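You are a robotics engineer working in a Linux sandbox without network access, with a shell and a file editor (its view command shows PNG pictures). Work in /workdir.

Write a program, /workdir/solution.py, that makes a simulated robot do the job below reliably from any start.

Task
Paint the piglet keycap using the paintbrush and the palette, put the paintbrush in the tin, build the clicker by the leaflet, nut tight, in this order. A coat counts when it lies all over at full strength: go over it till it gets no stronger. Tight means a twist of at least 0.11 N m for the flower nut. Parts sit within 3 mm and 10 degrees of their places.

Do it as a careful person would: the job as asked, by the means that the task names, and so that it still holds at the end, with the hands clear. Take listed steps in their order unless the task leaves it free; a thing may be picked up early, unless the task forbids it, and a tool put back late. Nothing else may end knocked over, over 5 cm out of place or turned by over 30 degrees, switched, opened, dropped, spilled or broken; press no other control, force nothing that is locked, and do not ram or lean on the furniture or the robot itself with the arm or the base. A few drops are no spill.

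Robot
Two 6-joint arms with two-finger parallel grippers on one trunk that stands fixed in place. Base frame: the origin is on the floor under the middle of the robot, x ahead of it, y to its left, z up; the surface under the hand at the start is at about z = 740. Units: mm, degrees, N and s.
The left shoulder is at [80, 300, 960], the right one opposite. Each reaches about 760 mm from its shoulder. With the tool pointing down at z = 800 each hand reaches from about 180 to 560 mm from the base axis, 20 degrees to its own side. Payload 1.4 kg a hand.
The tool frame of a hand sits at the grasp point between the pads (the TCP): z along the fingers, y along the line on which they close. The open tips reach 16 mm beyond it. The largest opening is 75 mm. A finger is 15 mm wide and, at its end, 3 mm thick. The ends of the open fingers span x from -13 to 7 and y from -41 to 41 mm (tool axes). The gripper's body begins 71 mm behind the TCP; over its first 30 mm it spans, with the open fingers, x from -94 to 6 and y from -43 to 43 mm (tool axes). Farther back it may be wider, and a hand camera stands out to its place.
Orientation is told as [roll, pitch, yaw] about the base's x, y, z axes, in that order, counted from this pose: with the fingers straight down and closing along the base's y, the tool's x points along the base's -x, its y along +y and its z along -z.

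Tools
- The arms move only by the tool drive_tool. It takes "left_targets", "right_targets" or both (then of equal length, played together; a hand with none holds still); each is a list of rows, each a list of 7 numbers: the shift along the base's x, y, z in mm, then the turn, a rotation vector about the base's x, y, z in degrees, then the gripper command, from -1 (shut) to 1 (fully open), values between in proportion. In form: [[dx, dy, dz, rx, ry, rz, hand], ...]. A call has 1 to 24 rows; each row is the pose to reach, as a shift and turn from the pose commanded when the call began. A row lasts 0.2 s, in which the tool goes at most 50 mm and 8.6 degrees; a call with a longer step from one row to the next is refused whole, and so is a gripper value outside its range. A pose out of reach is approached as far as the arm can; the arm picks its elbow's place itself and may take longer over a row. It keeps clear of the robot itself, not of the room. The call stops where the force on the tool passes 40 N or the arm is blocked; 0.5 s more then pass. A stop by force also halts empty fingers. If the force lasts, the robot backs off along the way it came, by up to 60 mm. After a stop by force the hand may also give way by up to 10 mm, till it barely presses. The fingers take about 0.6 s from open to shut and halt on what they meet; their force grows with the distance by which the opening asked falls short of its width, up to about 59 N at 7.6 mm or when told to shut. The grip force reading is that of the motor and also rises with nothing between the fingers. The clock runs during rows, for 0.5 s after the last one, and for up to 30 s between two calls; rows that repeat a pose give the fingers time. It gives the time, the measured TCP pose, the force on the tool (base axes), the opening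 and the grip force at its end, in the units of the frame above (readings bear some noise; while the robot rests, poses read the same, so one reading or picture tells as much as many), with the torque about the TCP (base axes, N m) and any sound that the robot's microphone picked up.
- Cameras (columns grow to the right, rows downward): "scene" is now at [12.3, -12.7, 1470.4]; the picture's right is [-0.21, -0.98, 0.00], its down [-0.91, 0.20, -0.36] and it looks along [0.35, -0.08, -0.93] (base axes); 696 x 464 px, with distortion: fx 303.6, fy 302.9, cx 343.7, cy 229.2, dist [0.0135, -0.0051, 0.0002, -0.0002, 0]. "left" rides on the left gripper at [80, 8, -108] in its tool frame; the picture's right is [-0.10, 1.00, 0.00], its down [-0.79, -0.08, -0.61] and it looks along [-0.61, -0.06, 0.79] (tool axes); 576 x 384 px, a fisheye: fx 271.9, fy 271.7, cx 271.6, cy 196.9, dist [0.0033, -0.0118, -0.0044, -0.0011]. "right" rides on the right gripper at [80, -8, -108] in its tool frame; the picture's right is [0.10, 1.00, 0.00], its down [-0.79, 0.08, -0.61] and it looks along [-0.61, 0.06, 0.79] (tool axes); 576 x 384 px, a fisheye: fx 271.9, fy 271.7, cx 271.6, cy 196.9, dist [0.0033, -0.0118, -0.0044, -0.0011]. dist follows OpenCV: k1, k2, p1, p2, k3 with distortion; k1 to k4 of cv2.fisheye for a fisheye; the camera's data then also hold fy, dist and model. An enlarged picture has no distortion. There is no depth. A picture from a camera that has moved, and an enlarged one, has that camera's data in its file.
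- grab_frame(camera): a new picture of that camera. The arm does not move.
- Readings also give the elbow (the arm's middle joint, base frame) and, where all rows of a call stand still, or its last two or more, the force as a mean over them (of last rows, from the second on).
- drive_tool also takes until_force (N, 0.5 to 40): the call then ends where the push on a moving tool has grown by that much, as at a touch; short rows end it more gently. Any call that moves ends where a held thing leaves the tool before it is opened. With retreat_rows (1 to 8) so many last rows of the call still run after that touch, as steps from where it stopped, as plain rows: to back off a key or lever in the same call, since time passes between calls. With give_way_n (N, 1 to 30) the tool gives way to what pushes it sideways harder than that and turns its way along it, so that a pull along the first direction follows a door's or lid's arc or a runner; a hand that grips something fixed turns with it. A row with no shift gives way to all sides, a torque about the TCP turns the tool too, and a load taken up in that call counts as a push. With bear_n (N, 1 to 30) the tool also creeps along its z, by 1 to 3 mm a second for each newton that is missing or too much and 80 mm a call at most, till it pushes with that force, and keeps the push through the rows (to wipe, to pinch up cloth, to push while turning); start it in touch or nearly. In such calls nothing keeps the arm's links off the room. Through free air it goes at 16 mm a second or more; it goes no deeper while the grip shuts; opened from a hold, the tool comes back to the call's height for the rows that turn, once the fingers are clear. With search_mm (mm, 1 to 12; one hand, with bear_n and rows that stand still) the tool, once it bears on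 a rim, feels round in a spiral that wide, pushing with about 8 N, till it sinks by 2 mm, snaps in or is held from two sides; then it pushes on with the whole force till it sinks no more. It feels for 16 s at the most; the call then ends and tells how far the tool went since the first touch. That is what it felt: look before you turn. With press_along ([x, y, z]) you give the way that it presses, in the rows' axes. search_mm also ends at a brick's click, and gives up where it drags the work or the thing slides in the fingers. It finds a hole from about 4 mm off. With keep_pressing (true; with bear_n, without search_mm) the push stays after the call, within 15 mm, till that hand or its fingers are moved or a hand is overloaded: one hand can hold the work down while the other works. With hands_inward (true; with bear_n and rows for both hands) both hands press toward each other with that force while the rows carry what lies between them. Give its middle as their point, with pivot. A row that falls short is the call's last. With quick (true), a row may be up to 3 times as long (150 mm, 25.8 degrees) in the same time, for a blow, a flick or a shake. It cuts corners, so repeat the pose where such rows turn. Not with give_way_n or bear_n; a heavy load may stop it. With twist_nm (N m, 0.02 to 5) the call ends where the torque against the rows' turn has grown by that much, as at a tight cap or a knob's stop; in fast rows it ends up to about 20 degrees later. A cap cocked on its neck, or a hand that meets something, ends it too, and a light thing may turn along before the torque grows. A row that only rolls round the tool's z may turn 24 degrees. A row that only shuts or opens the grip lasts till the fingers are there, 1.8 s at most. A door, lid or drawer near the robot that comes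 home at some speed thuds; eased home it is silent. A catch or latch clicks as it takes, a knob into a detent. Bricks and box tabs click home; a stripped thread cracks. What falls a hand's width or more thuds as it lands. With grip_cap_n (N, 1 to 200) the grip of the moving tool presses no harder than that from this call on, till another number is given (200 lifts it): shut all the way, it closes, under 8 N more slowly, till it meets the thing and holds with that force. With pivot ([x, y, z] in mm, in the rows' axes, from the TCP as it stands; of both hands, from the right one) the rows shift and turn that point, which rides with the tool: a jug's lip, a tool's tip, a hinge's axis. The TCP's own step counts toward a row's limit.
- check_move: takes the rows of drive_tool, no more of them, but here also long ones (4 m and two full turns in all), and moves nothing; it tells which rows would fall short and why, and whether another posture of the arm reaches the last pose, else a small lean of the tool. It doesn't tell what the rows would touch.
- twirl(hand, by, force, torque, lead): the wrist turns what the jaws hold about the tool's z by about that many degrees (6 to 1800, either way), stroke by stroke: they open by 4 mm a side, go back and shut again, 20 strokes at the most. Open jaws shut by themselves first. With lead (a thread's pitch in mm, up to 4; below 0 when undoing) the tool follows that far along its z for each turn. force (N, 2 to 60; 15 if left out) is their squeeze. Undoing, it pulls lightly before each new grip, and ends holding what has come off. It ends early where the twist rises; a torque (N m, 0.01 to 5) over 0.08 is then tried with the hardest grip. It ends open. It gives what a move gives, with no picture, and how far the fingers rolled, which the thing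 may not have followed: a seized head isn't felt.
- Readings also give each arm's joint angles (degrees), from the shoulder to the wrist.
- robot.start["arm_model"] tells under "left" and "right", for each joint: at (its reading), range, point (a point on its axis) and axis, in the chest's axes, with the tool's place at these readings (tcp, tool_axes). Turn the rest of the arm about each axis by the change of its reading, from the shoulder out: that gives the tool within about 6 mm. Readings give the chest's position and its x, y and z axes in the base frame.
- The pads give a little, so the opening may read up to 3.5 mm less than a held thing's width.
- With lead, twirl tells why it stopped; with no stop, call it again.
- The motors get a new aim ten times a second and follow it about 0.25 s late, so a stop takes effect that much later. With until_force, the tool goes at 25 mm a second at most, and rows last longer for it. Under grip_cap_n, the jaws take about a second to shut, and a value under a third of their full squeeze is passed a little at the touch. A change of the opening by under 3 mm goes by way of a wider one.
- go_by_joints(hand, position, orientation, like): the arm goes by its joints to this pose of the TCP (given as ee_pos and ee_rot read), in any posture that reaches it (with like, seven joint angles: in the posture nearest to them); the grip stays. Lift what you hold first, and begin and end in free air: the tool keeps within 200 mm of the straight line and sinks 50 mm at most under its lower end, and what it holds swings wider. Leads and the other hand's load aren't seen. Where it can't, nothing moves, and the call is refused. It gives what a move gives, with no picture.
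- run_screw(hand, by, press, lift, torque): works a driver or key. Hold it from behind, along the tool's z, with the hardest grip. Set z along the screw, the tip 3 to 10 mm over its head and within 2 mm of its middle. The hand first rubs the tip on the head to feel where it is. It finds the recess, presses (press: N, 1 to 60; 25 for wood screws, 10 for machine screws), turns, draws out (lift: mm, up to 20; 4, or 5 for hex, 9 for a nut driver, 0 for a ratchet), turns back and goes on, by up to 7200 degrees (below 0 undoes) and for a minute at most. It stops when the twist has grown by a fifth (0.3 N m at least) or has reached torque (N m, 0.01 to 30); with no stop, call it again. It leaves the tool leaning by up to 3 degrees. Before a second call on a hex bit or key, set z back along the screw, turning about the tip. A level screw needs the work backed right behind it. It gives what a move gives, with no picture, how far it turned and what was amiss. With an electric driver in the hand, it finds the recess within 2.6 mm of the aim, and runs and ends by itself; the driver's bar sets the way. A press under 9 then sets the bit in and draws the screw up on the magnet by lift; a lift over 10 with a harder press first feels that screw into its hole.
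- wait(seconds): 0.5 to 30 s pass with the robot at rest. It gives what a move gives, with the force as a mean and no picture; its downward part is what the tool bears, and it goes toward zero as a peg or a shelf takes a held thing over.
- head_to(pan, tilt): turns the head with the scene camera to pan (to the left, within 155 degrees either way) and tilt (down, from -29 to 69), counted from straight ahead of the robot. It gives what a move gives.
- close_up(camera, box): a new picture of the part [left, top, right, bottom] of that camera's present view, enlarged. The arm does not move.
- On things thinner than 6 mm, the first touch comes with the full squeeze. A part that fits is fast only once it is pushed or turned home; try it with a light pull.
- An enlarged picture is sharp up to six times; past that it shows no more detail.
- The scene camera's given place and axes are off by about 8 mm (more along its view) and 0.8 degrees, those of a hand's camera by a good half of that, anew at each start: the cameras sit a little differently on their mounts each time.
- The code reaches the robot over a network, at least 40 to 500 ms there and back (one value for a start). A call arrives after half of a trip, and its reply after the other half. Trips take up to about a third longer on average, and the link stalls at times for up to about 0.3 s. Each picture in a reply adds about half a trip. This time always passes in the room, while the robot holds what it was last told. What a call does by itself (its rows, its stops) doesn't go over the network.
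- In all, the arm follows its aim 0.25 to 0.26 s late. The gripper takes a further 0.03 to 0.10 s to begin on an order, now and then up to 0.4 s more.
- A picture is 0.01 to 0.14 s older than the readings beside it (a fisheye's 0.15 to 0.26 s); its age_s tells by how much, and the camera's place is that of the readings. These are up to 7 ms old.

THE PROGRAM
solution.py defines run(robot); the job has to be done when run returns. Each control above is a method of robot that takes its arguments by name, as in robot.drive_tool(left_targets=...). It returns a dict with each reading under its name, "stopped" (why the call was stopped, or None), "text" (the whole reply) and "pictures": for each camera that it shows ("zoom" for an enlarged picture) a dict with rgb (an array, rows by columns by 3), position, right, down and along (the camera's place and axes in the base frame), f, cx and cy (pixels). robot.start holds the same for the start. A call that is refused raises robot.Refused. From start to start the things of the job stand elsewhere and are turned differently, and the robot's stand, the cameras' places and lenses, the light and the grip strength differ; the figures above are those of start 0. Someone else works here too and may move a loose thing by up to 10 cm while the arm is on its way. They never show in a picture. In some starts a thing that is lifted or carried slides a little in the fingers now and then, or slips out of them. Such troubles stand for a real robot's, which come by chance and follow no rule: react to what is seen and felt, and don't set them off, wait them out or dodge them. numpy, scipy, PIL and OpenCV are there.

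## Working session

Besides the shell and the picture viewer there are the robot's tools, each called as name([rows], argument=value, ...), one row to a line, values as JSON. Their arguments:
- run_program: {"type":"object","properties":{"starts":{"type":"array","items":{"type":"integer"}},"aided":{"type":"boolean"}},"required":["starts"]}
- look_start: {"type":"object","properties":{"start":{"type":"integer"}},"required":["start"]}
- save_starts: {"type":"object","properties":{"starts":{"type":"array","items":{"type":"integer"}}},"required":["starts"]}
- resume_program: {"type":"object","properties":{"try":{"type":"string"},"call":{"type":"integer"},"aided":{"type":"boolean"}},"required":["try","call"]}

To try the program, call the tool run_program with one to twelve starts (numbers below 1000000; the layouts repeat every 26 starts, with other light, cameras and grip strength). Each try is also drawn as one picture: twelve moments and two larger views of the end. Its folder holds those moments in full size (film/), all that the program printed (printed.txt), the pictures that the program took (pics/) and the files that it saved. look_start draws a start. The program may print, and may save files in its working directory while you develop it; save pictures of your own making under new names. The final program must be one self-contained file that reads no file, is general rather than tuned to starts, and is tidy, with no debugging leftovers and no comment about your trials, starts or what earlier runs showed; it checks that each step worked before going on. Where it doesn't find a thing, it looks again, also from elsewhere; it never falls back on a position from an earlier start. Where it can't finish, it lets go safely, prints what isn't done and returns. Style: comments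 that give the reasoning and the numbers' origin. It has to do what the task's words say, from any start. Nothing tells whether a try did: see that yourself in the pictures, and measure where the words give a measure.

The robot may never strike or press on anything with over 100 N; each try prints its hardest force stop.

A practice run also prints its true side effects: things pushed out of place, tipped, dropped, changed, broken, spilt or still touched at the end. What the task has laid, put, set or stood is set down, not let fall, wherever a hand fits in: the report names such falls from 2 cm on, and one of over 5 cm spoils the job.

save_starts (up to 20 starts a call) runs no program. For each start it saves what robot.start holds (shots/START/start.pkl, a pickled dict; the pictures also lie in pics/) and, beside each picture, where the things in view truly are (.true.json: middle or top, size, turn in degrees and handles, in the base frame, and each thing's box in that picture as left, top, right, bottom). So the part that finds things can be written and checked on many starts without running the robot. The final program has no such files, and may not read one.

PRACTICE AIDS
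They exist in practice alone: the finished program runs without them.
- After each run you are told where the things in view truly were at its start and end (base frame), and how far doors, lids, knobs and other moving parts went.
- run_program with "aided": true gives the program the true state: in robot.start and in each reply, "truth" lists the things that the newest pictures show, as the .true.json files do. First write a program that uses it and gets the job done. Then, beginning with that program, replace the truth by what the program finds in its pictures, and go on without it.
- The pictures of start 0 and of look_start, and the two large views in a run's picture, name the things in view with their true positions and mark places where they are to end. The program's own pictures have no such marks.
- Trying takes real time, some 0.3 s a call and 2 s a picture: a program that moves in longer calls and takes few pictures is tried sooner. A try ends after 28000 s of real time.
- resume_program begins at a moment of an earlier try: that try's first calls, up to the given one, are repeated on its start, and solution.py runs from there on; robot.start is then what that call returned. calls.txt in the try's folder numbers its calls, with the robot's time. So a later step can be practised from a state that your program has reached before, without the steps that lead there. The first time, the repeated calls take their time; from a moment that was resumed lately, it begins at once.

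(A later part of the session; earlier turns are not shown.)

```bash
cd /workdir; cat src/p9* src/p5* dev/shim.py
```

```text
# ---------------------------------------------------------------------------------------------
# The job
# ---------------------------------------------------------------------------------------------

TRIES = 8


class Job(Builder):

    def steps(self):
        yield "look over the table", self.survey
        for side in SIDE:
            yield f"calibrate the {side} arm", functools.partial(self.calibrate, side)
        for count in ("first", "second", "third", "fourth"):
            yield f"paint the piglet's {count} wall", self.paint_wall
        yield "put the brush in the tin", self.lay_brush_in_tin
        yield "lay the piglet down", self.empty_hands
        yield "make room to build", self.site_base
        yield "put the cover on", self.fit_cover
        yield "put the nut on", self.start_nut
        yield "tighten the nut", self.tighten_nut
        for animal in CAPS:
            yield f"click the {animal} on", functools.partial(self.fit_cap, animal)
        yield "take the hands away", self.withdraw

    def empty_hands(self):
        for side in list(self.loads):
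            self.put_aside(side)

    def withdraw(self):
        self.empty_hands()
        for side in SIDE:
            self.park(side)

    def recover(self):
        """Let go of whatever is not being carried, and lift both hands into free air."""
        for side in SIDE:
            if side not in self.loads and self.openings[side] == SHUT:
                self.open_to(side, max(self.width(side) + 18, 43))
            for _ in range(3):      # a hand that was pressing rises less than it is told to
                missing = TABLE_Z + 80 - self.tool(side)[2, 3]
                if missing > 10:
                    # From under the slab's edge it has to come out as it rises.
                    above = inverse(side, up(missing) @ self.read(side))
                    hand = hand_balls(side, self.width(side))
                    outward = np.clip(self.body_margin - body_clearance(side, above, hand), 0, 30)
                    self.shift(side, np.r_[outward, 0, missing, 0, 0, 0], 8.0)

    def attempt(self, task, step):
        """Do a step, and after trouble take it up again from what is then seen and held."""
        for count in range(TRIES):
            try:
                if count:
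                    self.recover()
                self.log("STEP", task)  #D
                step()
                return True
            except (Trouble, self.robot.Refused) as trouble:
                print(f"{task}: {trouble}")
                self.log("TROUBLE", task, trouble)  #D
        return False


def run(robot):
    job = Job(robot)
    steps = list(job.steps())
    while steps and job.attempt(*steps[0]):
        del steps[0]
        job.done(steps)  #D
    if steps:
        job.attempt("let go", job.recover)
        job.attempt("take the hands away", job.withdraw)
        print("Not done:", "; ".join(task for task, _ in steps))
    else:
        print("Done.")

# ---------------------------------------------------------------------------------------------
# Moving the arms clear of things
# ---------------------------------------------------------------------------------------------

# The left hand as balls (x, y, z, radius in the tool's frame): the gripper's round body, its motor
# and the wrist about the roll axis, then the camera, its stalk and its line of sight.
HAND_BALLS = np.array(
    [(-44 + 34 * np.cos(a), 34 * np.sin(a), -78, 18) for a in np.radians(range(0, 360, 45))]
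    + [(-44, 0, -118, 36), (-44, 0, -170, 42), (81, 9, -120, 24), (35, 0, -112, 14),
       (56, 5, -71, 0)])
# The slab that carries the shoulders (middle, half size), as the cameras show its edges.
PLATE = (at(0, 0, 822), np.array([159.0, 450.0, 35.0]))
COLUMN_RADIUS = 47.0        # of the shoulder's column and the upper arm, as check_move shows it
BODY_MARGIN = 6.0           # the soft arm is sent this far beyond where it comes to rest
OPEN, SHUT = 75.0, 0.0
LEAFLET_MARGIN = 12.0       # it is light and tips easily


def finger_balls(width):
    balls = []
    for z in (15.6, 9, 2, -6, -16, -28, -40, -53, -66):
        rear, thick = (np.interp(-z, [-row[0] for row in FINGER], [row[k] for row in FINGER])
                       for k in (1, 2))
        balls += [(x, way * (width + thick) / 2, z - min(thick / 2, 1.5), thick / 2)
                  for x in np.linspace(rear, FINGER_FRONT, 3) for way in (1, -1)]
    return np.array(balls)


def box_distances(box, balls):
    """How far each ball is from a box; below nil inside it."""
    pose, half = box
    beyond = np.abs((balls[:, :3] - pose[:3, 3]) @ pose[:3, :3]) - half
    return norm(np.maximum(beyond, 0)) + np.minimum(beyond.max(1), 0) - balls[:, 3]


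def arm_balls(side, q, hand):
    """The forearm, the wrist and the balls `hand`, in the base frame."""
    elbow, wrist, tool = arm_frames(side, q)
    links = np.vstack([np.linspace(elbow[:3, 3], wrist[:3, 3], 5), apply(wrist, (50, 0, -74))])
    return np.vstack([np.c_[links, np.full(6, 45)], np.c_[apply(tool, hand[:, :3]), hand[:, 3]]])


def hand_balls(side, width):
    return np.vstack([HAND_BALLS * (1, SIDE[side], 1, 1), finger_balls(width)])


def whole_arm(side, q, width):
    return arm_balls(side, q, hand_balls(side, width)[np.r_[:12, 13:67:5]])


def body_clearance(side, q, hand):
    """How far a hand is from the slab, the shoulder's column and its own upper arm."""
    elbow, _, tool = arm_frames(side, q)
    column = arm_root(side)[:3, 3] - np.outer((90, 60, 30), (0, 0, 1))
    upper_arm = np.linspace(apply(arm_root(side) @ rz(q[0]), (SHOULDER_OUT, 0, 0)), elbow[:3, 3], 10)
    balls = np.c_[apply(tool, hand[:, :3]), hand[:, 3]]
    apart = norm(balls[:, None, :3] - np.vstack([column, upper_arm[:-2]])) - balls[:, 3:]
    return min(box_distances(PLATE, balls).min(), apart.min() - COLUMN_RADIUS)


class Room:
    """What an arm must keep clear of, with a given opening and load."""

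    def __init__(self, arms, side, width, boxes, other_arm, load=None):
        self.side, self.boxes, self.other_arm = side, boxes, other_arm
        self.joint_error, self.body_margin = arms.joint_error(side), arms.body_margin
        self.hand = hand_balls(side, width)
        self.bare_hand = self.hand[self.hand[:, 3] > 0]
        if load is not None:
            self.hand = np.vstack([self.hand, np.c_[load, np.zeros(len(load))]])

    def clearance(self, q):
        balls = arm_balls(self.side, q, self.hand)
        least = min(box_distances(box, balls).min() for box in self.boxes)
        # Only the fingers and their load come near the table.
        body = balls[:len(balls) - len(self.hand) + len(HAND_BALLS)]
        least = min(least, (body[:, 2] - body[:, 3]).min() - TABLE_Z)
        # The robot stops any move that, by its readings, would meet its own body.
        least = min(least, body_clearance(self.side, q - self.joint_error, self.bare_hand)
                    - self.body_margin)
        if self.other_arm is not None:
            apart = norm(balls[:, None, :3] - self.other_arm[:, :3])
            least = min(least, (apart - balls[:, 3:] - self.other_arm[:, 3]).min() - 15)
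        return least

    def ease(self, *tools):
        """How well the arm can take up all these poses, in mm or degrees to spare."""
        postures = [inverse(self.side, tool) for tool in tools]
        least = min(joint_room(q) for q in postures) - 3        # the readings are off by this
        return least if least <= 0 else min(least, *(self.clearance(q) for q in postures))


class Arms(Senses):
    """Moves by the true poses that Senses gives."""

    def __init__(self, robot):
        super().__init__(robot)
        self.openings = {side: OPEN for side in SIDE}
        self.fixtures = {"plate": PLATE}
        self.grip_widths = {}       # hand: the opening when it took its load
        self.lost = set()           # things to be searched for before they are used
        self.leaflet_margin, self.body_margin = LEAFLET_MARGIN, BODY_MARGIN

    def box(self, name, pose=None):
        pose = self.place(name) if pose is None else pose
        if name == "leaflet":
            lean = np.degrees(np.arctan(LEAFLET_LEAN))
            return pose @ ry(lean) @ at(50, 0, 148), np.array([50, 210, 148]) + self.leaflet_margin
        size = self.kinds[name].size
        return pose @ up(size[2] / 2), size / 2

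    def load_points(self, name, hold):
        """Points on the edges of a held thing's box, in the tool's frame."""
        length, width, height = self.kinds[name].size
        xs = np.linspace(-length / 2, length / 2, int(length / 20) + 2)
        return apply(hold, list(itertools.product(xs, (-width / 2, width / 2), (0, height))))

    def boxes(self, ignore=()):
        boxes = {**self.fixtures, **{name: self.box(name) for name in self.lifts}}
        return [box for name, box in boxes.items() if name not in ignore]

    def room(self, side, width=None, ignore=(), load=None, alone=False, table=False):
        """load: a thing and its pose in the tool's frame. alone: the other arm will make way."""
        boxes = self.boxes(ignore)
        if table:
            boxes.append((up(TABLE_Z - 500), np.array([2000.0, 2000.0, 500.0])))
        other = other_side(side)
        other_arm = None if alone else whole_arm(other, self.joints(other), self.width(other))
        return Room(self, side, self.width(side) if width is None else width, boxes, other_arm,
                    None if load is None else self.load_points(*load))

    def drive(self, side, shifts, **options):
        """Play rows; a stop that was not asked for is trouble."""
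        grip = 2 * self.openings[side] / OPEN - 1
        rows = [[*map(float, shift), float(grip)] for shift in shifts]
        stopped = self.call("drive_tool", **{side + "_targets": rows}, **options)["stopped"]
        if side in self.loads and self.width(side) < self.grip_widths[side] - 4:
            self.lose(side)
        if stopped and not options:
            raise Trouble(f"the {side} arm was stopped: {stopped}")
        if "out of reach" in self.reading["text"]:      # the rows after that one are left out
            self.body_margin += 3 * ("robot's body" in self.reading["text"])
            raise Trouble(f"the {side} arm has come to the end of its reach")
        return stopped

    def lose(self, side):
        name, _ = self.loads[side]
        self.note_place(name, self.camera(side) @ self.loads.pop(side)[1])
        self.lost.add(name)
        raise Trouble(f"the {name} slipped out of the {side} hand")

    def open_to(self, side, width):
        if width != self.openings[side]:
            self.openings[side] = min(width, OPEN)
            self.drive(side, np.zeros((2, 6)))

    def aim(self, side, tool):
        """What the motors read when the tool truly has this pose."""
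        return forward(side, inverse(side, tool) - self.joint_error(side))

    def shift_to(self, side, tool):
        return shift_between(self.read(side), self.aim(side, tool))

    def trace(self, side, tools, **options):
        """Go through poses, a row each, from the first one, which is where the tool was sent."""
        start, *aims = (self.aim(side, tool) for tool in tools)
        return self.drive(side, [shift_between(start, aim) for aim in aims], **options)

    def rise(self, side, height, step=12.0):
        self.shift(side, np.r_[0, 0, height, 0, 0, 0], step)

    def shift(self, side, shift, step=20.0, rest=2, **options):
        """Go in a straight line, `step` mm a row, and rest for the arm to catch up."""
        count = int(np.clip(max(norm(shift[:3]) / step, norm(shift[3:]) / 6) + 1, 1, 24 - rest))
        shares = np.minimum(np.arange(1, count + rest + 1) / count, 1)
        return self.drive(side, shares[:, None] * shift, **options)

    def move(self, side, tool, step=20.0, **options):
        return self.shift(side, self.shift_to(side, tool), step, **options)

    def settle(self, side, tool, within=1.0, tries=5):
        """Bring the tool to a pose within so many mm sideways and twice that in height.

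        The joints stick and then jump by millimetres, but they lag alike each time they come
        down the same way. So each correction is made in a hop of 10 mm.
        """
        for attempt in range(tries):
            shift = self.shift_to(side, tool)
            miss = max(norm(shift[:2]), abs(shift[2]) / 2, 1.5 * norm(shift[3:]))
            if miss < within and attempt:
                return
            if miss > 10:
                self.shift(side, shift, 10.0)
                continue
            share = 1.0 if miss > 1.5 else 0.7
            self.drive(side, [share * shift + (0, 0, hop, 0, 0, 0)
                              for hop in (10, 10, 7.5, 5, 2.5, 0, 0)])

    def route(self, side, goal, room):
        """Postures from here to the goal: as low as leaves 15 mm, drawn in or out if need be."""
        start, best = self.tool(side), None
        ends = [inverse(side, start), inverse(side, goal)]
        for inward, rise in itertools.product((0, 70, -50, 150, -100), (0, 15, 30, 50, 80, 130)):
            height = min(start[2, 3], goal[2, 3]) + rise
            corners = []
            for end, q in zip((start, goal), ends):
                back = apply(rz(q[0]), (-inward, 0, max(0, height - end[2, 3])))
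                corners.append(inverse(side, at(*back) @ end))
            if min(map(joint_room, corners)) < min(0, *map(joint_room, ends)):
                continue
            legs = [self.leg(side, a, b) for a, b in
                    zip([ends[0], *corners], [*corners, ends[1]])]
            # The first and last legs need be no freer than their ends are.
            wanted = [min(15, room.clearance(ends[0]) - 1), 15, min(15, room.clearance(ends[1]) - 1)]
            spare = min(room.clearance(q) - need for leg, need in zip(legs, wanted)
                        for q in np.linspace(leg[0], leg[-1], 2 * len(leg)))
            if best is None or spare > best[0]:
                best = spare, legs
            if spare >= 0:
                break
        self.log("route", side, inward, rise, best and best[0])  #D
        if best is None or best[0] < -9:
            raise Trouble(f"the {side} arm has no free way")
        # Each leg begins with its corner once more, so that the trailing arm does not cut it.
        return [q for leg in best[1] if np.abs(leg[0] - leg[-1]).max() > 0.01 for q in leg]

    @staticmethod
    def leg(side, start, end):
        """Even steps in the joints, within a row's 50 mm and 8.6 degrees."""
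        tools = [forward(side, q) for q in np.linspace(start, end, 9)]
        steps = np.array([shift_between(a, b) for a, b in zip(tools, tools[1:])])
        count = int(8 * max(norm(steps[:, :3]).max() / 35, norm(steps[:, 3:]).max() / 7)) + 1
        return np.linspace(start, end, count + 1)

    def travel(self, side, goal):
        load = (self.loads[side][0], self.hold(side)) if side in self.loads else None
        postures = self.route(side, goal, self.room(side, load=load, table=True))
        aims = [forward(side, q - self.joint_error(side)) for q in postures + postures[-1:]]
        start = self.read(side)
        for first in range(1, len(aims), 22):
            rows = aims[first:first + 22]
            self.drive(side, [shift_between(start, aim) for aim in rows])
            start = rows[-1]

    def park(self, side):
        if norm(self.shift_to(side, parked(side))[:3]) > 60:
            self.travel(side, parked(side))


def parked(side):
    """Swung out to its side, where the arm hides nothing and leaves the other one free."""
    return at(290, 530 * SIDE[side], 930) @ rz(45 * SIDE[side]) @ DOWN


def other_side(side):
    return "left" if side == "right" else "right"


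# ---- dev shim ----
import os, pickle, time, traceback, base64
np.set_printoptions(precision=2, suppress=True, linewidth=220)
_TN={'base':'clicker base','cover':'clicker cover','nut':'flower nut','brush':'paintbrush','tin':'tin','palette':'palette',**{a:a+' keycap' for a in CAPS}}
class _G: out=None; n=0; calls=0; truth={}; clock=0; sights=[]
def _w(*a):
    if _G.out is None: _G.out=open('log.txt','w'); os.makedirs('dbg',exist_ok=True)
    print(f'[{_G.calls} {_G.clock:.0f}]',*[(f'{x:.2f}' if isinstance(x,float) else x) for x in a],file=_G.out,flush=True)
def _draw(fit):
    v=fit.view; im=np.ascontiguousarray(np.clip(v.rgb,0,255).astype(np.uint8)[:,:,::-1])
    if hasattr(fit,'debug'):
        P,E,m=fit.debug
        for u,r in zip(v.project(apply(fit.pose,P)),m):
            cv2.circle(im,(int(u[0]*16),int(u[1]*16)),16,(0,255,0) if abs(r)<1.2 else (255,0,255),-1,cv2.LINE_AA,4)
    return im
def _log(self,*a,fit=None,sight=None,view=None,image=None,truth=None):
    tag=''
    if fit is not None or view is not None or image is not None:
        _w.__call__ if _G.out else _w('start')
        _G.n+=1; tag=f'#{_G.n}'
        im=_draw(fit) if fit is not None else np.clip(view.rgb if view is not None else image,0,255).astype(np.uint8)[:,:,::-1]
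        cv2.imwrite(f'dbg/{_G.n:03d}_'+'_'.join(str(x).replace(' ','') for x in a[:3] if isinstance(x,(str,int)))[:30]+'.jpg',im,[1,93])
        v=fit.view if fit is not None else view
        if v is not None: _G.sights.append(dict(n=_G.n,a=a[:3],view={k:x for k,x in v.__dict__.items() if k!='rgb'},rgb=np.clip(v.rgb,0,255).astype(np.uint8),pose=None if fit is None else fit.pose,cov=None if fit is None else fit.covariance,
            cams={e:self.camera(e) for e in ('left','right','scene')},loads=dict(self.loads),widths={s:self.width(s) for s in SIDE},mounts={s:self.mount(s) for s in SIDE},places={n:self.place(n) for n in self.lifts},truth=dict(_G.truth)))
    _w(*a,tag)
    if truth: _truth(self,*truth)
Senses.log=_log
def _done(job,steps):
    _keep(job,str(len(steps))); _truth(job)
Senses.done=_done
def _go(robot,left,until=0):
    job=_restore(Job,robot,BLOB); steps=list(job.steps())[-left:]
    while len(steps)>until and job.attempt(*steps[0]):
        del steps[0]; job.done(steps)
    return job
class _Robot:
    def __init__(s,robot): s._r=robot; s.start=robot.start; s.Refused=robot.Refused; s._note(robot.start)
    def _note(s,r):
        for t in r.get('truth',[]) or []:
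            if 'centre' in t: _G.truth[t['name']]=t
        if 'clock' in r: _G.clock=r['clock']
    def __getattr__(s,name):
        def f(**k):
            r=getattr(s._r,name)(**k); _G.calls+=1; s._note(r)
            if name not in('grab_frame','close_up'):
                hs=[h for h in SIDE if h+'_targets' in k or k.get('hand')==h]
                opts={a:b for a,b in k.items() if not a.endswith('_targets')}
                for h in hs:
                    rows=k.get(h+'_targets',[[0]])
                    _w('   >',name[:5],h[0],len(rows),np.round(rows[-1],1).tolist(),opts or '','=>',r[h+'_ee_pos'],r[h+'_ee_rot'],'F',r[h+'_force'],'T',r[h+'_ft_torque'],'w',r[h+'_grip_width'],r[h+'_finger_force'],r['stopped'] or '')
                extra=[l for l in r['text'].split('\n') if l and not l.startswith(('clock','left_','right_','chest','head pan'))]
                if extra and (opts or name!='drive_tool' or r['stopped'] or 'reach' in r['text'] or 'sound' in r['text'] or 'hear' in r['text']): _w('   text:',' | '.join(extra)[:600])
            return r
        return f
def _truth(job,*names):
    for n in names or job.lifts:
        t=_G.truth.get(_TN.get(n,n))
        if t: _w('  truth',n,t['centre'],t.get('yaw'),t.get('tilt'),t.get('foot_top_z'),'| est',job.state[n] if n in job.lifts else '')
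def _keep(job,tag):
    d={k:v for k,v in job.__dict__.items() if k not in('robot','reading')}
    def plain(x):
        if isinstance(x,(Estimate,View,Kind,Shape)): return ('@',type(x).__name__,{k:plain(v) for k,v in x.__dict__.items() if k!='rgb'})
        if isinstance(x,dict): return {k:plain(v) for k,v in x.items()}
        if isinstance(x,Grasp): return ('#',tuple(x))
        return x
    d['kinds']={k:v for k,v in d['kinds'].items() if KINDS.get(k) is not v}
    pickle.dump(plain(d),open(f'keep_{tag}.pkl','wb')); _w('KEEP',tag,'call',_G.calls)
def _restore(cls,robot,blob):
    def rich(x):
        if isinstance(x,tuple) and len(x)==3 and isinstance(x[0],str) and x[0]=='@':
            o=object.__new__(globals()[x[1]]); o.__dict__.update({k:rich(v) for k,v in x[2].items()}); return o
        if isinstance(x,dict): return {k:rich(v) for k,v in x.items()}
        if isinstance(x,tuple) and len(x)==2 and isinstance(x[0],str) and x[0]=='#': return Grasp(*x[1])
        return x
    job=object.__new__(cls); job.__dict__.update(rich(pickle.loads(base64.b64decode(blob)))); job.kinds={**KINDS,**job.kinds}
    job.robot=robot; job.reading=robot.start
    if 'left_ee_pos' not in job.reading: job.call('wait',seconds=0.5)
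    return job
_real_run=globals().get('run')
def run(robot):
    r=_Robot(robot); t=time.time()
    try:
        (globals().get('experiment') or _real_run)(r)
    except Exception:
        _w(traceback.format_exc()); print(traceback.format_exc()[-600:])
    finally:
        _w('END real',time.time()-t)
        if KEEP_SIGHTS: pickle.dump(_G.sights,open('sights.pkl','wb'))
KEEP_SIGHTS=True
```

```bash
cd /workdir; cat src/p4* src/p1*
```

```text
# ---------------------------------------------------------------------------------------------
# Where everything is. The motors' readings and the cameras' mounts are off by some degrees and
# millimetres, so these errors are estimated together with the things' places from every look.
# ---------------------------------------------------------------------------------------------

class Estimate:
    """An iterated Kalman filter over named groups of numbers."""

    def __init__(self):
        self.slots, self.mean, self.covariance = {}, np.zeros(0), np.zeros((0, 0))

    def __getitem__(self, key):
        return self.mean[self.slots[key]]

    def start(self, key, value, spread):
        if key not in self.slots:
            self.slots[key] = len(self.mean) + np.arange(len(spread))
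            self.mean = np.pad(self.mean, (0, len(spread)))
            self.covariance = np.pad(self.covariance, (0, len(spread)))
        self.loosen(key, spread, keep=0.0)
        self.mean[self.slots[key]] = value

    def loosen(self, key, spread, keep=1.0):
        slots = self.slots[key]
        self.mean[slots] *= keep
        self.covariance[slots] *= keep
        self.covariance[:, slots] *= keep
        self.covariance[slots, slots] += np.square(spread)

    def slope(self, function, keys):
        value = function()
        slope = np.zeros((len(value), len(self.mean)))
        for slot in np.concatenate([self.slots[key] for key in keys]):
            self.mean[slot] += 0.01
            slope[:, slot] = (function() - value) / 0.01
            self.mean[slot] -= 0.01
        return value, slope

    def doubt(self, function, keys):
        """The function's value and its covariance."""
        value, slope = self.slope(function, keys)
        return value, slope @ self.covariance @ slope.T

    def update(self, miss, keys, noise):
        """Take in a measurement; miss() tells by how much the estimate disagrees with it."""
        before = self.mean.copy()
        for _ in range(3):
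            value, slope = self.slope(miss, keys)
            spread = slope @ self.covariance
            gain = np.linalg.solve(spread @ slope.T + noise, spread).T
            self.mean = before - gain @ (value + slope @ (before - self.mean))
        self.covariance = self.covariance - gain @ spread
        self.covariance = (self.covariance + self.covariance.T) / 2


SAG = np.array([0.12, 0.2, 0.2, 0.25, 0.2, 0.25])   # the joints' error that changes with posture
SAG_RANGE = 35.0                                    # degrees of travel over which it does so
TABLE_MIDDLE, TABLE_HALF = np.array([450.0, 0.0]), (340, 620)       # all that the arms can reach


class Senses:
    """The robot's readings and pictures, and what follows from them."""

    def __init__(self, robot):
        self.robot, self.reading = robot, robot.start
        self.kinds = dict(KINDS)
        self.lifts = {}         # the things that lie about, with their height over the table
        self.loads = {}         # hand: the thing in it and its pose in that hand's camera
        self.lenses = {eye: View(picture) for eye, picture in robot.start["pictures"].items()}
        self.mounts = {side: inv(self.read(side)) @ self.lenses[side].given for side in SIDE}
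        self.scene_given = self.lenses["scene"].given
        self.last_posture = {}
        self.state = Estimate()
        self.state.start("scene", 0, (8, 8, 18, 0.8, 0.8, 0.8))
        for side in SIDE:
            self.state.start((side, "offsets"), 0, np.full(6, 2.0))
            self.state.start((side, "sag"), 0, SAG)
            self.state.start((side, "mount"), 0, (3, 3, 8, 0.4, 0.4, 0.4))
            self.last_posture[side] = inverse(side, self.read(side))

    def call(self, control, **arguments):
        self.reading = getattr(self.robot, control)(**arguments)
        return self.reading

    def read(self, side):
        """The tool's pose by the motors."""
        roll, pitch, yaw = self.reading[side + "_ee_rot"]
        return at(*self.reading[side + "_ee_pos"]) @ rz(yaw) @ ry(pitch) @ rx(roll) @ DOWN

    def width(self, side):
        return self.reading[side + "_grip_width"]

    def joint_error(self, side):
        return self.state[side, "offsets"] + self.state[side, "sag"]

    def joints(self, side, read=None):
        return inverse(side, self.read(side) if read is None else read) + self.joint_error(side)

    def tool(self, side, read=None):
        """The tool's true pose."""
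        return forward(side, self.joints(side, read))

    def mount(self, side):
        return self.mounts[side] @ to_pose(self.state[side, "mount"])

    def camera(self, eye, view=None):
        """The camera's true pose, now or when it took `view`."""
        if eye == "scene":
            return self.scene_given @ to_pose(self.state["scene"])
        read = None if view is None else view.given @ inv(self.mounts[eye])
        return self.tool(eye, read) @ self.mount(eye)

    def errors(self, eye):
        return ["scene"] if eye == "scene" else [(eye, "offsets"), (eye, "sag"), (eye, "mount")]

    def place(self, name):
        return up(self.lifts[name]) @ on_table(*self.state[name])

    def note_place(self, name, pose, lift=0.0, spread=(40, 40, 20)):
        """Start a thing's estimate anew, as a rule so loosely that the next look decides."""
        self.lifts[name] = lift
        self.state.start(name, (pose[0, 3], pose[1, 3], yaw_of(pose)), spread)

    def hold(self, side):
        """The held thing's pose in the tool's frame."""
        return self.mount(side) @ self.loads[side][1]

    def picture(self, eye, points=None, margin=8.0):
        """A picture enlarged on points in the camera's frame, or a whole one."""
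        lens, saturation = self.lenses[eye], 1.0 if eye == "scene" else HAND_SATURATION
        if points is not None:
            pixels = lens.project(points)
            low, high = pixels.min(0), pixels.max(0)
            aspect = np.array([1.5 if eye == "scene" else 1.0, 1.0])
            side = ((high - low + 2 * margin * lens.f / norm(points).min()) / aspect).max()
            size = aspect * max(side, lens.size[0] / 6 / aspect[0])     # sharp up to six times
            if size[1] < 0.7 * lens.size[1]:
                low = np.clip((low + high - size) / 2, 0, lens.size - size)
                reply = self.robot.close_up(camera=eye, box=[*map(float, np.r_[low, low + size])])
                return View(reply["pictures"]["zoom"], saturation, lens.table)
        return View(self.robot.grab_frame(camera=eye)["pictures"][eye], saturation, lens.table)

    def screens(self, eye, with_load=True):
        """The gripper and its load, which hide things from the hand's camera."""
        if eye == "scene":
            return []
        screens = [apply(inv(self.mount(eye)), solid)
                   for solid in [GRIPPER_BODY, *finger_solids(self.width(eye))]]
        if with_load and eye in self.loads:
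            name, pose = self.loads[eye]
            screens.append(apply(pose, self.kinds[name].shape.points()))
        return screens

    def find_fingers(self, side):
        """Fix the hand's camera to its open fingers."""
        shape, tips = fingers_shape(self.width(side)), (FINGER_FRONT, 0, FINGER[0][0])
        guess = inv(self.mount(side))
        view = self.picture(side, apply(guess, shape.points()), 10)
        fit = max((Fit(view, shape, guess @ at(x, y, 0), (8, 8, 8, 0.3, 0.3, 0.3), 5)
                   for x in (-6, 0, 6) for y in (-5, 0, 5)), key=lambda fit: fit.share)
        self.log("fingers", side, fit.share, gap(inv(guess), inv(fit.pose)), fit=fit)  #D
        if fit.share < 0.55:
            return False
        self.state.update(lambda: apply(inv(self.mount(side)), tips) - apply(fit.pose, tips),
                          [(side, "mount")], np.diag([0.15, 0.3, 0.5]) ** 2)
        return True

    def allow_for_travel(self, eye):
        """What earlier looks told of the joints' sag fades as the arm moves away."""
        if eye != "scene":
            posture = inverse(eye, self.read(eye))
            keep = 0.98 * np.exp(-0.5 * (norm(posture - self.last_posture[eye]) / SAG_RANGE) ** 2)
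            self.state.loosen((eye, "sag"), SAG * np.sqrt(1 - keep ** 2), keep)
            self.last_posture[eye] = posture

    def expect(self, eye, name):
        """A thing's pose in the camera's frame, and how far off that may be."""
        guess = inv(self.camera(eye)) @ self.place(name)
        _, covariance = self.state.doubt(lambda: gap(self.camera(eye) @ guess, self.place(name)),
                                         self.errors(eye) + [name])
        return guess, np.sqrt(np.diag(covariance))

    def take_in(self, eye, name, fit):
        """Add a sighting to the estimate, unless the thing does not lie flat on the table."""
        keys, guess = self.errors(eye) + [name], inv(self.camera(eye, fit.view)) @ self.place(name)
        pose = self.kinds[name].nearest_alike(fit.pose, guess)
        noise = fit.covariance + np.diag([0.1, 0.1, 0.25, 0.15, 0.15, 0.1]) ** 2
        if name == "brush":
            noise[3, 3] += 100          # a round rod does not show its roll

        def miss():
            return gap(self.camera(eye, fit.view) @ pose, self.place(name))

        def surprise():
            value, covariance = self.state.doubt(miss, keys)
            return value @ np.linalg.solve(covariance + noise, value)

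        self.log("see", eye, name, f"share {fit.share:.2f} seen {fit.seen:.2f} chi {surprise():.0f}", miss(), np.sqrt(np.diag(noise)), fit=fit, sight=(eye, name, pose, noise))  #D
        if surprise() > 25:         # beyond chance for six numbers: the thing has been moved
            self.note_place(name, self.camera(eye, fit.view) @ pose, self.lifts[name])
            if surprise() > 60:
                return False
        self.state.update(miss, keys, noise)
        return True

    def look_at(self, eye, name):
        """Look at a thing where it is thought to be; whether it is there."""
        kind = self.kinds[name]
        self.allow_for_travel(eye)
        self.state.loosen(name, (0.4, 0.4, 0.3))
        guess, spread = self.expect(eye, name)
        reach = np.clip(2.5 * spread[:3].max(), 3, 6)
        view = self.picture(eye, apply(guess, kind.corners()), 6 + 2 * min(spread[:3].max(), 12))
        guess = inv(self.camera(eye, view)) @ self.place(name)
        fit = Fit(view, kind.shape, guess, 3 * spread + (2, 2, 1, 0.5, 0.5, 3), reach,
                  self.screens(eye))
        if name == "brush" and (end := ferrule_ends(view, fit.pose)[0]) is not None:
            slide = apply(inv(fit.pose), end)[0] - FERRULE[0, 0]
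            fit = Fit(view, kind.shape, fit.pose @ at(slide, 0, 0), (1, 3, 3, 0.5, 1, 3), 1,
                      self.screens(eye))
            self.log("slide", slide, *ferrule_ends.debug)  #D
        if fit.share >= 0.5 and fit.count >= 30:
            if name not in CAPS or read_face(view, fit.pose)[:2] == (name, 0):
                return self.take_in(eye, name, fit)
        self.log("not there", eye, name, fit.share, fit.count, spread, fit=fit)  #D
        return False

    def look_for(self, eye, names, middle=TABLE_MIDDLE, half=TABLE_HALF, wide=None):
        """Search a part of the table for a thing, or for several caps; those not found."""
        missing, kind = list(names), self.kinds[names[0]]
        wide = wide or self.picture(eye)
        self.allow_for_travel(eye)
        for lift in kind.lifts:
            for place in search(wide, self.camera(eye, wide), kind, middle, half,
                                4 + 3 * len(names), lift):
                if any(self.covers(other, place) for other in self.lifts if other not in missing
                       and self.kinds[other].is_long and missing != ["brush"]):
                    continue
                guess = inv(self.camera(eye)) @ place
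                _, covariance = self.state.doubt(lambda: gap(self.camera(eye) @ guess, place),
                                                 self.errors(eye))
                spread = 2 * np.sqrt(np.diag(covariance)) + (15, 15, 2, 0.5, 0.5, 15)
                view = self.picture(eye, apply(guess, kind.corners()), 25)
                ways = kind.others
                if ways is EITHER_WAY and names[0] in self.lifts:
                    # A part of it looks much the same either way round, and a push does not
                    # turn it end for end.
                    heading = self.place(names[0])[:2, 0]
                    ways = [way for way in ways if (place @ way)[:2, 0] @ heading > 0]
                name, fit = identify(view, names[0], self.kinds, [guess @ way for way in ways],
                                     spread, self.screens(eye))
                self.log("candidate", eye, names[0], name, place[:2, 3], f"{fit.share:.2f} {fit.count}", fit.match if name in CAPS else identify.shares, fit=fit)  #D
                if name in missing and fit.share >= 0.5 and fit.count >= 30:
                    if self.lifts.get(name) != lift:
                        self.note_place(name, self.camera(eye, view) @ fit.pose, lift)
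                    if self.take_in(eye, name, fit):
                        missing.remove(name)
                if not missing:
                    return []
        return missing

    def covers(self, name, pose):
        """Whether a place lies within a thing's footprint, or behind the leaflet's foot."""
        x, y, _ = apply(inv(self.place(name)), pose[:3, 3])
        if name == "leaflet":
            return x > 0 and abs(y) < 230
        length, width, _ = self.kinds[name].size
        return abs(x) < length / 2 and abs(y) < width / 2

"""Paint the piglet keycap, lay the brush in the tin and build the clicker.

HEADER
"""
import functools
import itertools
from typing import NamedTuple

import cv2
import numpy as np
from scipy.ndimage import gaussian_filter1d
from scipy.optimize import least_squares
from scipy.spatial import Delaunay

TABLE_Z = 740.0
SIDE = {"left": 1.0, "right": -1.0}


class Trouble(Exception):
    """Something went wrong in a step, which may be tried again; the text says what."""


# ---------------------------------------------------------------------------------------------
# Poses (4 x 4 matrices; mm and degrees)
# ---------------------------------------------------------------------------------------------

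def turn(vector):
    """The 4 x 4 turn about a rotation vector."""
    pose = np.eye(4)
    pose[:3, :3] = cv2.Rodrigues(np.radians(np.asarray(vector, float)))[0]
    return pose


def rx(angle):
    return turn((angle, 0, 0))


def ry(angle):
    return turn((0, angle, 0))


def rz(angle):
    return turn((0, 0, angle))


def at(x, y, z):
    pose = np.eye(4)
    pose[:3, 3] = x, y, z
    return pose


def up(height):
    return at(0, 0, height)


def on_table(x, y, yaw):
    return at(x, y, TABLE_Z) @ rz(yaw)


def inv(pose):
    return np.linalg.inv(pose)


def apply(pose, points):
    return np.asarray(points, float) @ pose[:3, :3].T + pose[:3, 3]


def to_pose(six):
    """A shift and a rotation vector as a pose."""
    return at(*six[:3]) @ turn(six[3:])


def to_six(pose):
    return np.r_[pose[:3, 3], np.degrees(cv2.Rodrigues(pose[:3, :3].copy())[0][:, 0])]


def gap(start, end):
    """Where `end` lies in the frame of `start`."""
    return to_six(inv(start) @ end)


def shift_between(start, end):
    """The shift and turn in the base's axes, as drive_tool takes them."""
    return np.r_[end[:3, 3] - start[:3, 3], to_six(end @ inv(start))[3:]]


def yaw_of(pose):
    return np.degrees(np.arctan2(pose[1, 0], pose[0, 0]))


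def tilt_of(pose):
    return np.degrees(np.arccos(np.clip(pose[2, 2], -1, 1)))


def norm(vectors):
    return np.linalg.norm(vectors, axis=-1)


def unit(vectors):
    return vectors / (norm(vectors)[..., None] + 1e-12)


# ---------------------------------------------------------------------------------------------
# Arm kinematics. The lengths are those of robot.start["arm_model"]. The joints are counted as
# swing, shoulder, elbow, wrist pitch, wrist tilt and roll, alike for both arms.
# ---------------------------------------------------------------------------------------------

DOWN = np.diag([-1.0, 1.0, -1.0, 1.0])      # the tool with its fingers straight down
SHOULDER_OUT, UPPER_ARM, FOREARM, ELBOW_BEND, WRIST_DROP = 20.0, 264.0, 252.24, 13.76, 74.3
WRIST_TO_TCP = at(44.0, 0.0, 166.0)


def arm_root(side):
    return at(60.0, 300.0 * SIDE[side], 960.0)


def arm_frames(side, q):
    """The frames of the elbow, the wrist's pitch joint and the tool."""
    elbow = arm_root(side) @ rz(q[0]) @ at(SHOULDER_OUT, 0, 0) @ ry(q[1]) @ up(UPPER_ARM)
    wrist = elbow @ ry(q[2] - ELBOW_BEND) @ up(FOREARM) @ ry(q[3] + ELBOW_BEND - 180)
    return elbow, wrist, wrist @ up(-WRIST_DROP) @ rx(q[4]) @ rz(q[5]) @ DOWN @ WRIST_TO_TCP


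def forward(side, q):
    return arm_frames(side, q)[2]


def inverse(side, tool):
    """The joint angles with the elbow up; out of reach, the arm is stretched."""
    wrist = inv(arm_root(side)) @ tool @ inv(WRIST_TO_TCP) @ DOWN
    swing = np.degrees(np.arctan2(wrist[1, 3], wrist[0, 3]))
    m = rz(-swing) @ wrist
    pitch = np.arctan2(m[0, 2], m[2, 2])
    out = m[0, 3] - SHOULDER_OUT + WRIST_DROP * np.sin(pitch)
    high = m[2, 3] + WRIST_DROP * np.cos(pitch)
    cosine = (out ** 2 + high ** 2 - UPPER_ARM ** 2 - FOREARM ** 2) / (2 * UPPER_ARM * FOREARM)
    cosine = min(1.0, max(-1.0, cosine))
    bend = np.arccos(cosine)
    shoulder = np.degrees(np.arctan2(out, high)
                          - np.arctan2(FOREARM * np.sin(bend), UPPER_ARM + FOREARM * cosine))
    elbow = np.degrees(bend) + ELBOW_BEND
    return np.array([swing, shoulder, elbow, np.degrees(pitch) + 180 - shoulder - elbow,
                     np.degrees(np.arcsin(-m[1, 2])), np.degrees(np.arctan2(m[1, 0], m[1, 1]))])


def joint_room(q):
    """Degrees left to the nearest joint limit; an elbow under 30 is too nearly straight."""
    return min(q[2] - 30, 175 - q[2], 88 - abs(q[3]), 88 - abs(q[4]), 118 - abs(q[5]))
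```

```bash
cd /workdir; cat src/p2*
```

```text
# ---------------------------------------------------------------------------------------------
# The things as the cameras see them. Each has its frame at the middle of its underside, x along
# its length. All sizes are measured on the parts in enlarged pictures.
# ---------------------------------------------------------------------------------------------

SECTION_POINTS = 12


class Shape:
    """A thing's outline as short edge pieces.

    A piece has a direction and a cross-section; the point of the section that stands out
    farthest as seen from the camera lies on the outline. `contrast` is the mix of red, green and
    blue, or the lesser of two mixes, that is higher inside the outline than outside. Solids hide
    the pieces of lower layers.
    """

    def __init__(self):
        self.sections = np.zeros((0, SECTION_POINTS, 3))
        self.directions = np.zeros((0, 3))
        self.contrasts = np.zeros((0, 2, 3))
        self.layers = np.zeros(0)
        self.solids = []

    def add_pieces(self, sections, directions, contrast, layer):
        count = len(sections)
        pick = np.linspace(0, sections.shape[1] - 1, SECTION_POINTS).round().astype(int)
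        self.sections = np.concatenate([self.sections, sections[:, pick]])
        self.directions = np.vstack([self.directions, np.broadcast_to(directions, (count, 3))])
        self.contrasts = np.vstack([self.contrasts, np.broadcast_to(contrast, (count, 2, 3))])
        self.layers = np.r_[self.layers, np.full(count, layer)]

    def add_slab(self, outline, low, high, contrast, layer=0, top=0.0, foot=0.0, walls=False):
        """An outline drawn up from low to high, with its top and foot edges rounded."""
        along = unit(np.roll(outline, -1, 0) - np.roll(outline, 1, 0))
        inward = np.cross((0, 0, 1), along)
        arc = np.linspace(0, np.pi / 2, SECTION_POINTS // 2)
        inset = np.r_[foot * (1 - np.cos(arc)), top * (1 - np.cos(arc))]
        height = np.r_[low + foot * (1 - np.sin(arc)), high - top * (1 - np.sin(arc))]
        sections = outline[:, None] + inward[:, None] * inset[:, None]
        sections[..., 2] = height
        self.add_pieces(sections, along, contrast, layer)
        self.solids.append((sections[:, [0, 5, 6, 9, 11]].reshape(-1, 3), layer))
        if walls:
            # Tall, narrow parts show mostly their upright edges.
            heading = np.radians(np.arange(15, 360, 30))
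            outermost = outline[(outline[:, :2] @ [np.cos(heading), np.sin(heading)]).argmax(0)]
            rings = np.array([outermost + (0, 0, z) for z in np.arange(low + 1, high - top, 1.5)])
            for way in (1, -1):
                self.add_pieces(rings, (0, 0, way), contrast, layer)
        return self

    def add_rim(self, outline, height, contrast, layer=0):
        """A flat outline that hides nothing: a hole's mouth or a patch of colour."""
        along = unit(np.roll(outline, -1, 0) - np.roll(outline, 1, 0))
        self.add_pieces(outline[:, None] + (0, 0, height), along, contrast, layer)
        return self

    def add_dome(self, middle, a, b, angle, height, contrast):
        around = np.linspace(0, 2 * np.pi, int(8 + 3 * (a + b)), endpoint=False)[:, None]
        rise = np.linspace(0, 1.3, SECTION_POINTS)
        sections = np.stack(np.broadcast_arrays(a * np.cos(around) * np.cos(rise),
                                                b * np.sin(around) * np.cos(rise),
                                                height * np.sin(rise)), -1)
        along = unit(np.c_[-a * np.sin(around), b * np.cos(around), 0 * around])
        self.add_pieces(apply(at(*middle) @ rz(angle), sections), apply(rz(angle), along),
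                        contrast, 0)

    def add_line(self, start, end, contrast, spacing=1.5):
        """A straight edge, with the thing on its left as the camera sees it."""
        start, end = np.array(start, float), np.array(end, float)
        points = np.linspace(start, end, max(4, int(norm(end - start) / spacing)))[1:-1]
        self.add_pieces(points[:, None], unit(end - start), contrast, 0)

    def add_rod(self, xs, radii, contrast):
        """A round rod along x."""
        x = np.arange(xs[0] + 1, xs[-1] - 0.9, 2.0)
        radius = np.interp(x, xs, radii)[:, None]
        arc = np.radians(np.linspace(-55, 55, SECTION_POINTS))
        for way in (1, -1):
            sections = np.stack(np.broadcast_arrays(x[:, None], -way * radius * np.cos(arc),
                                                    radius * np.sin(arc)), -1)
            self.add_pieces(sections, (way, 0, 0), contrast, 0)

    def add_shape(self, other, pose, layer=0, edges=True):
        if edges:
            self.sections = np.concatenate([self.sections, apply(pose, other.sections)])
            self.directions = np.vstack([self.directions, other.directions @ pose[:3, :3].T])
            self.contrasts = np.vstack([self.contrasts, other.contrasts])
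            self.layers = np.r_[self.layers, other.layers + layer]
        self.solids += [(apply(pose, points), own + layer) for points, own in other.solids]
        return self

    def points(self):
        return self.sections.reshape(-1, 3)


def rounded(length, width, radius, spacing, x=0.0):
    """Evenly spaced points round a rectangle with rounded corners, anticlockwise."""
    angle = np.radians(np.concatenate([np.linspace(a, a + 90, 16) for a in (0, 90, 180, 270)]))
    corner = np.repeat([(1, 1), (-1, 1), (-1, -1), (1, -1)], 16, 0)
    path = (corner * (length / 2 - radius, width / 2 - radius)
            + radius * np.c_[np.cos(angle), np.sin(angle)])
    path = np.vstack([path, path[0]])
    run = np.r_[0, np.cumsum(norm(np.diff(path, axis=0)))]
    where = np.linspace(0, run[-1], 4 * int(run[-1] / spacing / 4 + 1), endpoint=False)
    return np.c_[x + np.interp(where, run, path[:, 0]), np.interp(where, run, path[:, 1]),
                 0 * where]


# Contrasts against the blue table; each is about nil for the table's own colour, so that a
# shadow's edge does not count.
PALE, GREEN, YELLOW, RED = (1, 0, -0.6), (0, 1, -0.85), (0.5, 0.5, -0.7), (1, -1, 0.23)
WHITE = (PALE, (-0.14, 0, 0.46))        # nil for the yellow cover as well
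DARK, RED_ON_PALE, HANDLE = (-0.33, -0.33, -0.33), (0, -0.5, -0.5), (1, -0.7, -0.3)

SWITCH_X = (-78.0, -40.0, -2.0, 36.0)
STUD_X = 85.0
BASE_TOP, HOUSING_TOP, STEM_TOP, STUD_TOP = 18.0, 28.0, 40.0, 37.8
COVER_HEIGHT, CAP_HEIGHT, NUT_HEIGHT = 8.0, 13.5, 14.0
BRUSH_RADIUS, BRUSH_TIP = 4.4, 97.0         # the tip from the middle
FERRULE = np.array([(53.0, 0, 8.7), (83.0, 0, 7.4)])        # the top of its two ends
COAT = 0.9                                  # how thick the paint lies
POOL_X = -30.0                              # the pink pool in the palette

# The leaflet's order from the far end to the nut, every face with its top to the base's +y.
CAPS = ("hen", "cow", "panda", "piglet")
COVER_TOP, CAP_SEAT = BASE_TOP + COVER_HEIGHT, 34.0
SEATS = {"cover": up(BASE_TOP), "nut": at(STUD_X, 0, COVER_TOP),
         **{animal: at(x, 0, CAP_SEAT) for x, animal in zip(SWITCH_X, CAPS)}}

# The raised marks of each face: x (mirrored where not nil), y, half axes, angle, height and how
# much they darken the green channel.
FACES = {
    "hen": [(4.0, 8.4, 2.5, 3.7, -23, 1.55, 1), (0, 9.2, 2.24, 4.1, 0, 1.8, 1),
            (1.2, -8.0, 1.24, 2.2, 0, 0.75, 1), (5.5, -1.0, 1.44, 1.66, 0, 0.8, 1),
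            (0, -3.4, 2.94, 2.34, 0, 1.4, 0.35)],
    "cow": [(10.1, 6.9, 4.4, 3.05, 42, 1.7, 1), (4.6, 0.5, 1.15, 1.32, 0, 0.8, 1)],
    "panda": [(8.5, 1.0, 4.3, 3.2, -35, 1.25, 1), (0, -2.5, 1.93, 1.35, 0, 0.8, 1),
              (3.0, 8.0, 1.14, 1.14, 0, 0.8, 1), (0, 8.5, 1.15, 1.53, 0, 0.8, 1)],
    "piglet": [(6.0, 1.0, 1.12, 1.3, 0, 0.75, 1), (0, -4.0, 4.3, 3.15, 0, 1.2, 0.45),
               (0, 9.0, 2.9, 1.6, 0, 1.0, 0.45)],
}


def face_marks(animal):
    for x, y, a, b, angle, height, ink in FACES[animal]:
        for mirror in (1, -1) if x else (1,):
            yield mirror * x, y, a, b, mirror * angle, height, ink


def cap_shape(animal=None, painted=()):
    """painted: the walls that bear a coat, each by the turn that takes the -x wall to it."""
    shape = Shape().add_slab(rounded(29, 29, 4.5, 1.0), 0, CAP_HEIGHT, WHITE, top=2.8)
    for yaw in painted:     # a coat stands out beyond the wall's rounded edges
        sections = apply(rz(-yaw), shape.sections)
        coated = sections[:, 0, 0] < -13.4
        sections[coated, :, 0] = -14.5 - COAT
        sections[coated, :, 2] = np.linspace(-0.7, 12.3, SECTION_POINTS)
        shape.sections = apply(rz(yaw), sections)
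        shape.directions[coated] = apply(rz(yaw), (0, -1, 0))
    for x, y, a, b, angle, height, _ in face_marks(animal) if animal else ():
        shape.add_dome((x, y, CAP_HEIGHT), a, b, angle, height, RED_ON_PALE)
    return shape


def base_shape(parts=()):
    """The base with the parts that have been built on to it."""
    shape = Shape().add_slab(rounded(215, 48, 10, 3), 2, BASE_TOP, GREEN, top=2, foot=1.5)
    covered = "cover" in parts
    for x, animal in zip(SWITCH_X, CAPS):
        if animal not in parts:
            if covered:     # the dark housing and the hole round it show as one
                shape.add_slab(rounded(17.3, 17.3, 1, 2, x), COVER_TOP, HOUSING_TOP, (0, -1, 0), 2,
                               top=2)
            else:
                shape.add_slab(rounded(15.6, 15.6, 1, 2, x), BASE_TOP, HOUSING_TOP, (0, -1, 0), 2,
                               top=1, walls=True)
            shape.add_slab(rounded(6.5, 6.5, 0.5, 1.2, x), HOUSING_TOP, STEM_TOP, (1, -1, 0), 3,
                           top=0.5, walls=True)
    if "nut" not in parts:
        shape.add_slab(rounded(6, 6, 3, 1.2, STUD_X), COVER_TOP + 0.5, STUD_TOP,
                       (0, -0.6, 0.4) if covered else (1, -1, 0.3), 2, top=1.5, walls=True)
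    # The nut may be turned any way, and the caps hide one another; so these only hide.
    for name in parts:
        part = cap_shape() if name in CAPS else nut_shape() if name == "nut" else cover_shape()
        shape.add_shape(part, SEATS[name], 1 if name == "cover" else 4, edges=name == "cover")
    return shape


def stud_shape():
    """The grey stud against the yellow cover, without its foot, which stands in a dark hole."""
    shape = Shape().add_slab(rounded(6, 6, 3, 0.4, STUD_X), COVER_TOP, STUD_TOP, (0, -0.5, 0.5),
                             top=1.6, walls=True)
    shape.solids.append((rounded(9, 9, 4.5, 1, STUD_X) + (0, 0, COVER_TOP), 1))
    return shape


def cover_shape(holes=False):
    shape = Shape().add_slab(rounded(211, 44, 9, 3), 0, COVER_HEIGHT, YELLOW, top=0.8)
    if holes:
        for x in SWITCH_X:
            shape.add_rim(rounded(17.3, 17.3, 0.1, 2, x), COVER_HEIGHT, (-0.6, -0.6, 0.4))
        shape.add_rim(rounded(7.6, 7.6, 3.8, 1.2, STUD_X), COVER_HEIGHT, (-0.6, -0.6, 0.4))
    return shape


def nut_shape():
    """Five lobes, one of them along +x, on a narrow collar that is hidden from above."""
    around = np.linspace(0, 2 * np.pi, 80, endpoint=False)
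    reach = 12.88 + 0.92 * np.cos(5 * around)
    outline = np.c_[reach * np.cos(around), reach * np.sin(around), 0 * around]
    shape = Shape().add_slab(outline, 3.6, NUT_HEIGHT, RED, top=0.4, foot=0.4)
    return shape.add_rim(rounded(6.86, 6.86, 3.43, 1), NUT_HEIGHT, (-1, -0.3, -0.3))


def brush_shape():
    """The red handle and the ferrule, the tip toward +x."""
    shape = Shape()
    shape.add_rod((-100, -75, -50, -25, 0, 25, 53), (2.5, 3.2, 3.7, 4.0, 4.3, 4.4, 4.3), HANDLE)
    shape.add_rod((53, 83), (4.3, 3.0), PALE)
    shape.add_line((53, -3, 3), (53, 3, 3), HANDLE, 0.6)
    shape.add_line((-100, 2, 0), (-100, -2, 0), HANDLE, 0.6)
    return Shape().add_shape(shape, up(BRUSH_RADIUS))


def palette_shape():
    """The flat top with the mouths of its wells; the walls are too dim to tell from the table."""
    shape = Shape().add_rim(rounded(126, 72, 6, 3), 10, (0.5, 0.3, 0))
    shape.add_rim(rounded(52, 60, 0.1, 3, POOL_X), 10, (0, -0.7, -0.3))
    for x, y in itertools.product((18, 46), (-16.5, 16.5)):
        shape.add_rim(rounded(22, 27, 0.1, 4, x) + (0, y, 0), 10, DARK)
    return shape


def leaflet_shape():
    """The sheet, from the middle of its foot; it leans away along +x."""
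    shape, top = Shape(), (LEAFLET_LEAN * 265, 0, 265)
    shape.add_line((0, 210, 0), (0, -210, 0), PALE, 6)
    shape.add_line((0, -210, 0), np.multiply(top, 0.3) + (0, -210, 0), PALE, 6)
    shape.add_line(np.multiply(top, 0.3) + (0, 210, 0), (0, 210, 0), PALE, 6)
    return shape


LEAFLET_LEAN = 0.5      # mm back for each mm up


class Kind:
    """What is known of a thing beforehand.

    size is its box. It is searched for by its patches (length, width, middle along x, colours),
    turned by each of yaws; they look the same if the thing lies in one of the ways `others`.
    The thing itself looks the same after a turn by `period`. Its underside lies at one of the
    heights `lifts` over the table.
    """

    def __init__(self, shape, size, patches, yaws, others=(rz(0),), period=360, lifts=(0.0,)):
        self.shape, self.size, self.patches, self.yaws = shape, np.array(size, float), patches, yaws
        self.others, self.period, self.lifts = others, period, lifts
        self.is_long = max(size) > 100

    def nearest_alike(self, pose, guess):
        """Of the poses in which the thing looks as it does at `pose`, the one nearest the guess."""
        return pose @ rz(self.period * round(yaw_of(inv(pose) @ guess) / self.period))

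    def corners(self):
        return np.array(list(itertools.product((-0.5, 0.5), (-0.5, 0.5), (0, 1)))) * self.size


def cap_kind(animal, painted=()):
    return Kind(cap_shape(animal, painted), (29, 29, CAP_HEIGHT + 1.5),
                [(29, 29, 0, ["white", "pink", "rose"])], range(0, 90, 15))


EITHER_WAY = (rz(0), rz(180))
REDS = ["pink", "rose", "red"]
KINDS = {
    "base": Kind(base_shape(), (215, 48, STEM_TOP), [(215, 48, 0, ["green"])], range(0, 180, 4),
                 EITHER_WAY),
    "cover": Kind(cover_shape(True), (211, 44, COVER_HEIGHT), [(211, 44, 0, ["yellow", "wood"])],
                  range(0, 180, 4), EITHER_WAY),
    "leaflet": Kind(leaflet_shape(), (60, 420, 0), [(30, 420, 15, ["white"])], range(-20, 21, 2)),
    "tin": Kind(Shape().add_rim(rounded(250, 70, 8.4, 4), 18, PALE), (250, 70, 18),
                [(250, 70, 0, ["white"])], range(0, 180, 4), period=180),
    "palette": Kind(palette_shape(), (126, 72, 10),
                    [(126, 72, 0, ["white", "pink"]), (40, 46, POOL_X, REDS)], range(0, 360, 8)),
    # The brush lies on its rest, in the tin or on the table.
    "brush": Kind(brush_shape(), (200, 9, 9), [(153, 6, -23.5, REDS)], range(0, 180, 3),
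                  [at(x, 0, 0) @ way for x in (-8, 0, 8) for way in (rz(0), rz(180) @ at(47, 0, 0))],
                  lifts=(17.6, 0.0)),
    "nut": Kind(nut_shape(), (27.6, 27.6, NUT_HEIGHT), [(23, 23, 0, REDS)], (0,),
                [rz(angle) for angle in (0, 18, 36, 54)], period=72),
    **{animal: cap_kind(animal) for animal in CAPS},
}
BLANK_CAP, STUD = cap_shape(), stud_shape()

# Cross-sections of a finger from its tip back: z, the rear edge's x and the thickness. The edge
# on the camera's side runs straight.
FINGER = [(15.6, -5.0, 3.0), (-11.0, -27.0, 7.7), (-40.4, -72.0, 20.0), (-66.0, -90.0, 26.0)]
FINGER_FRONT = 6.3
GRIPPER_BODY = np.vstack([rounded(100, 86, 10, 15, -44) + (0, 0, z) for z in (-64, -101)])


def finger_solids(width):
    """Both fingers as convex pieces in the tool's frame."""
    return [np.array([(x, way * (width / 2 + y), z) for z, rear, thick in sections
                      for x in (FINGER_FRONT, rear) for y in (0, thick)])
            for way in (1, -1) for sections in zip(FINGER, FINGER[1:])]


def fingers_shape(width):
    """The edges that outline the open fingers in the hand's own camera."""
    shape = Shape()
    for way in (1, -1):
        inner = [(rear, way * width / 2, z) for z, rear, _ in FINGER[1::-1]]
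        outer = [(FINGER_FRONT, way * (width / 2 + thick), z) for z, _, thick in FINGER[:3]]
        path = (inner + [(FINGER_FRONT, way * width / 2, FINGER[0][0])] + outer)[::-way]
        for start, end in zip(path, path[1:]):
            shape.add_line(start, end, DARK, norm(np.subtract(start, end)) / 12)
    return shape
```

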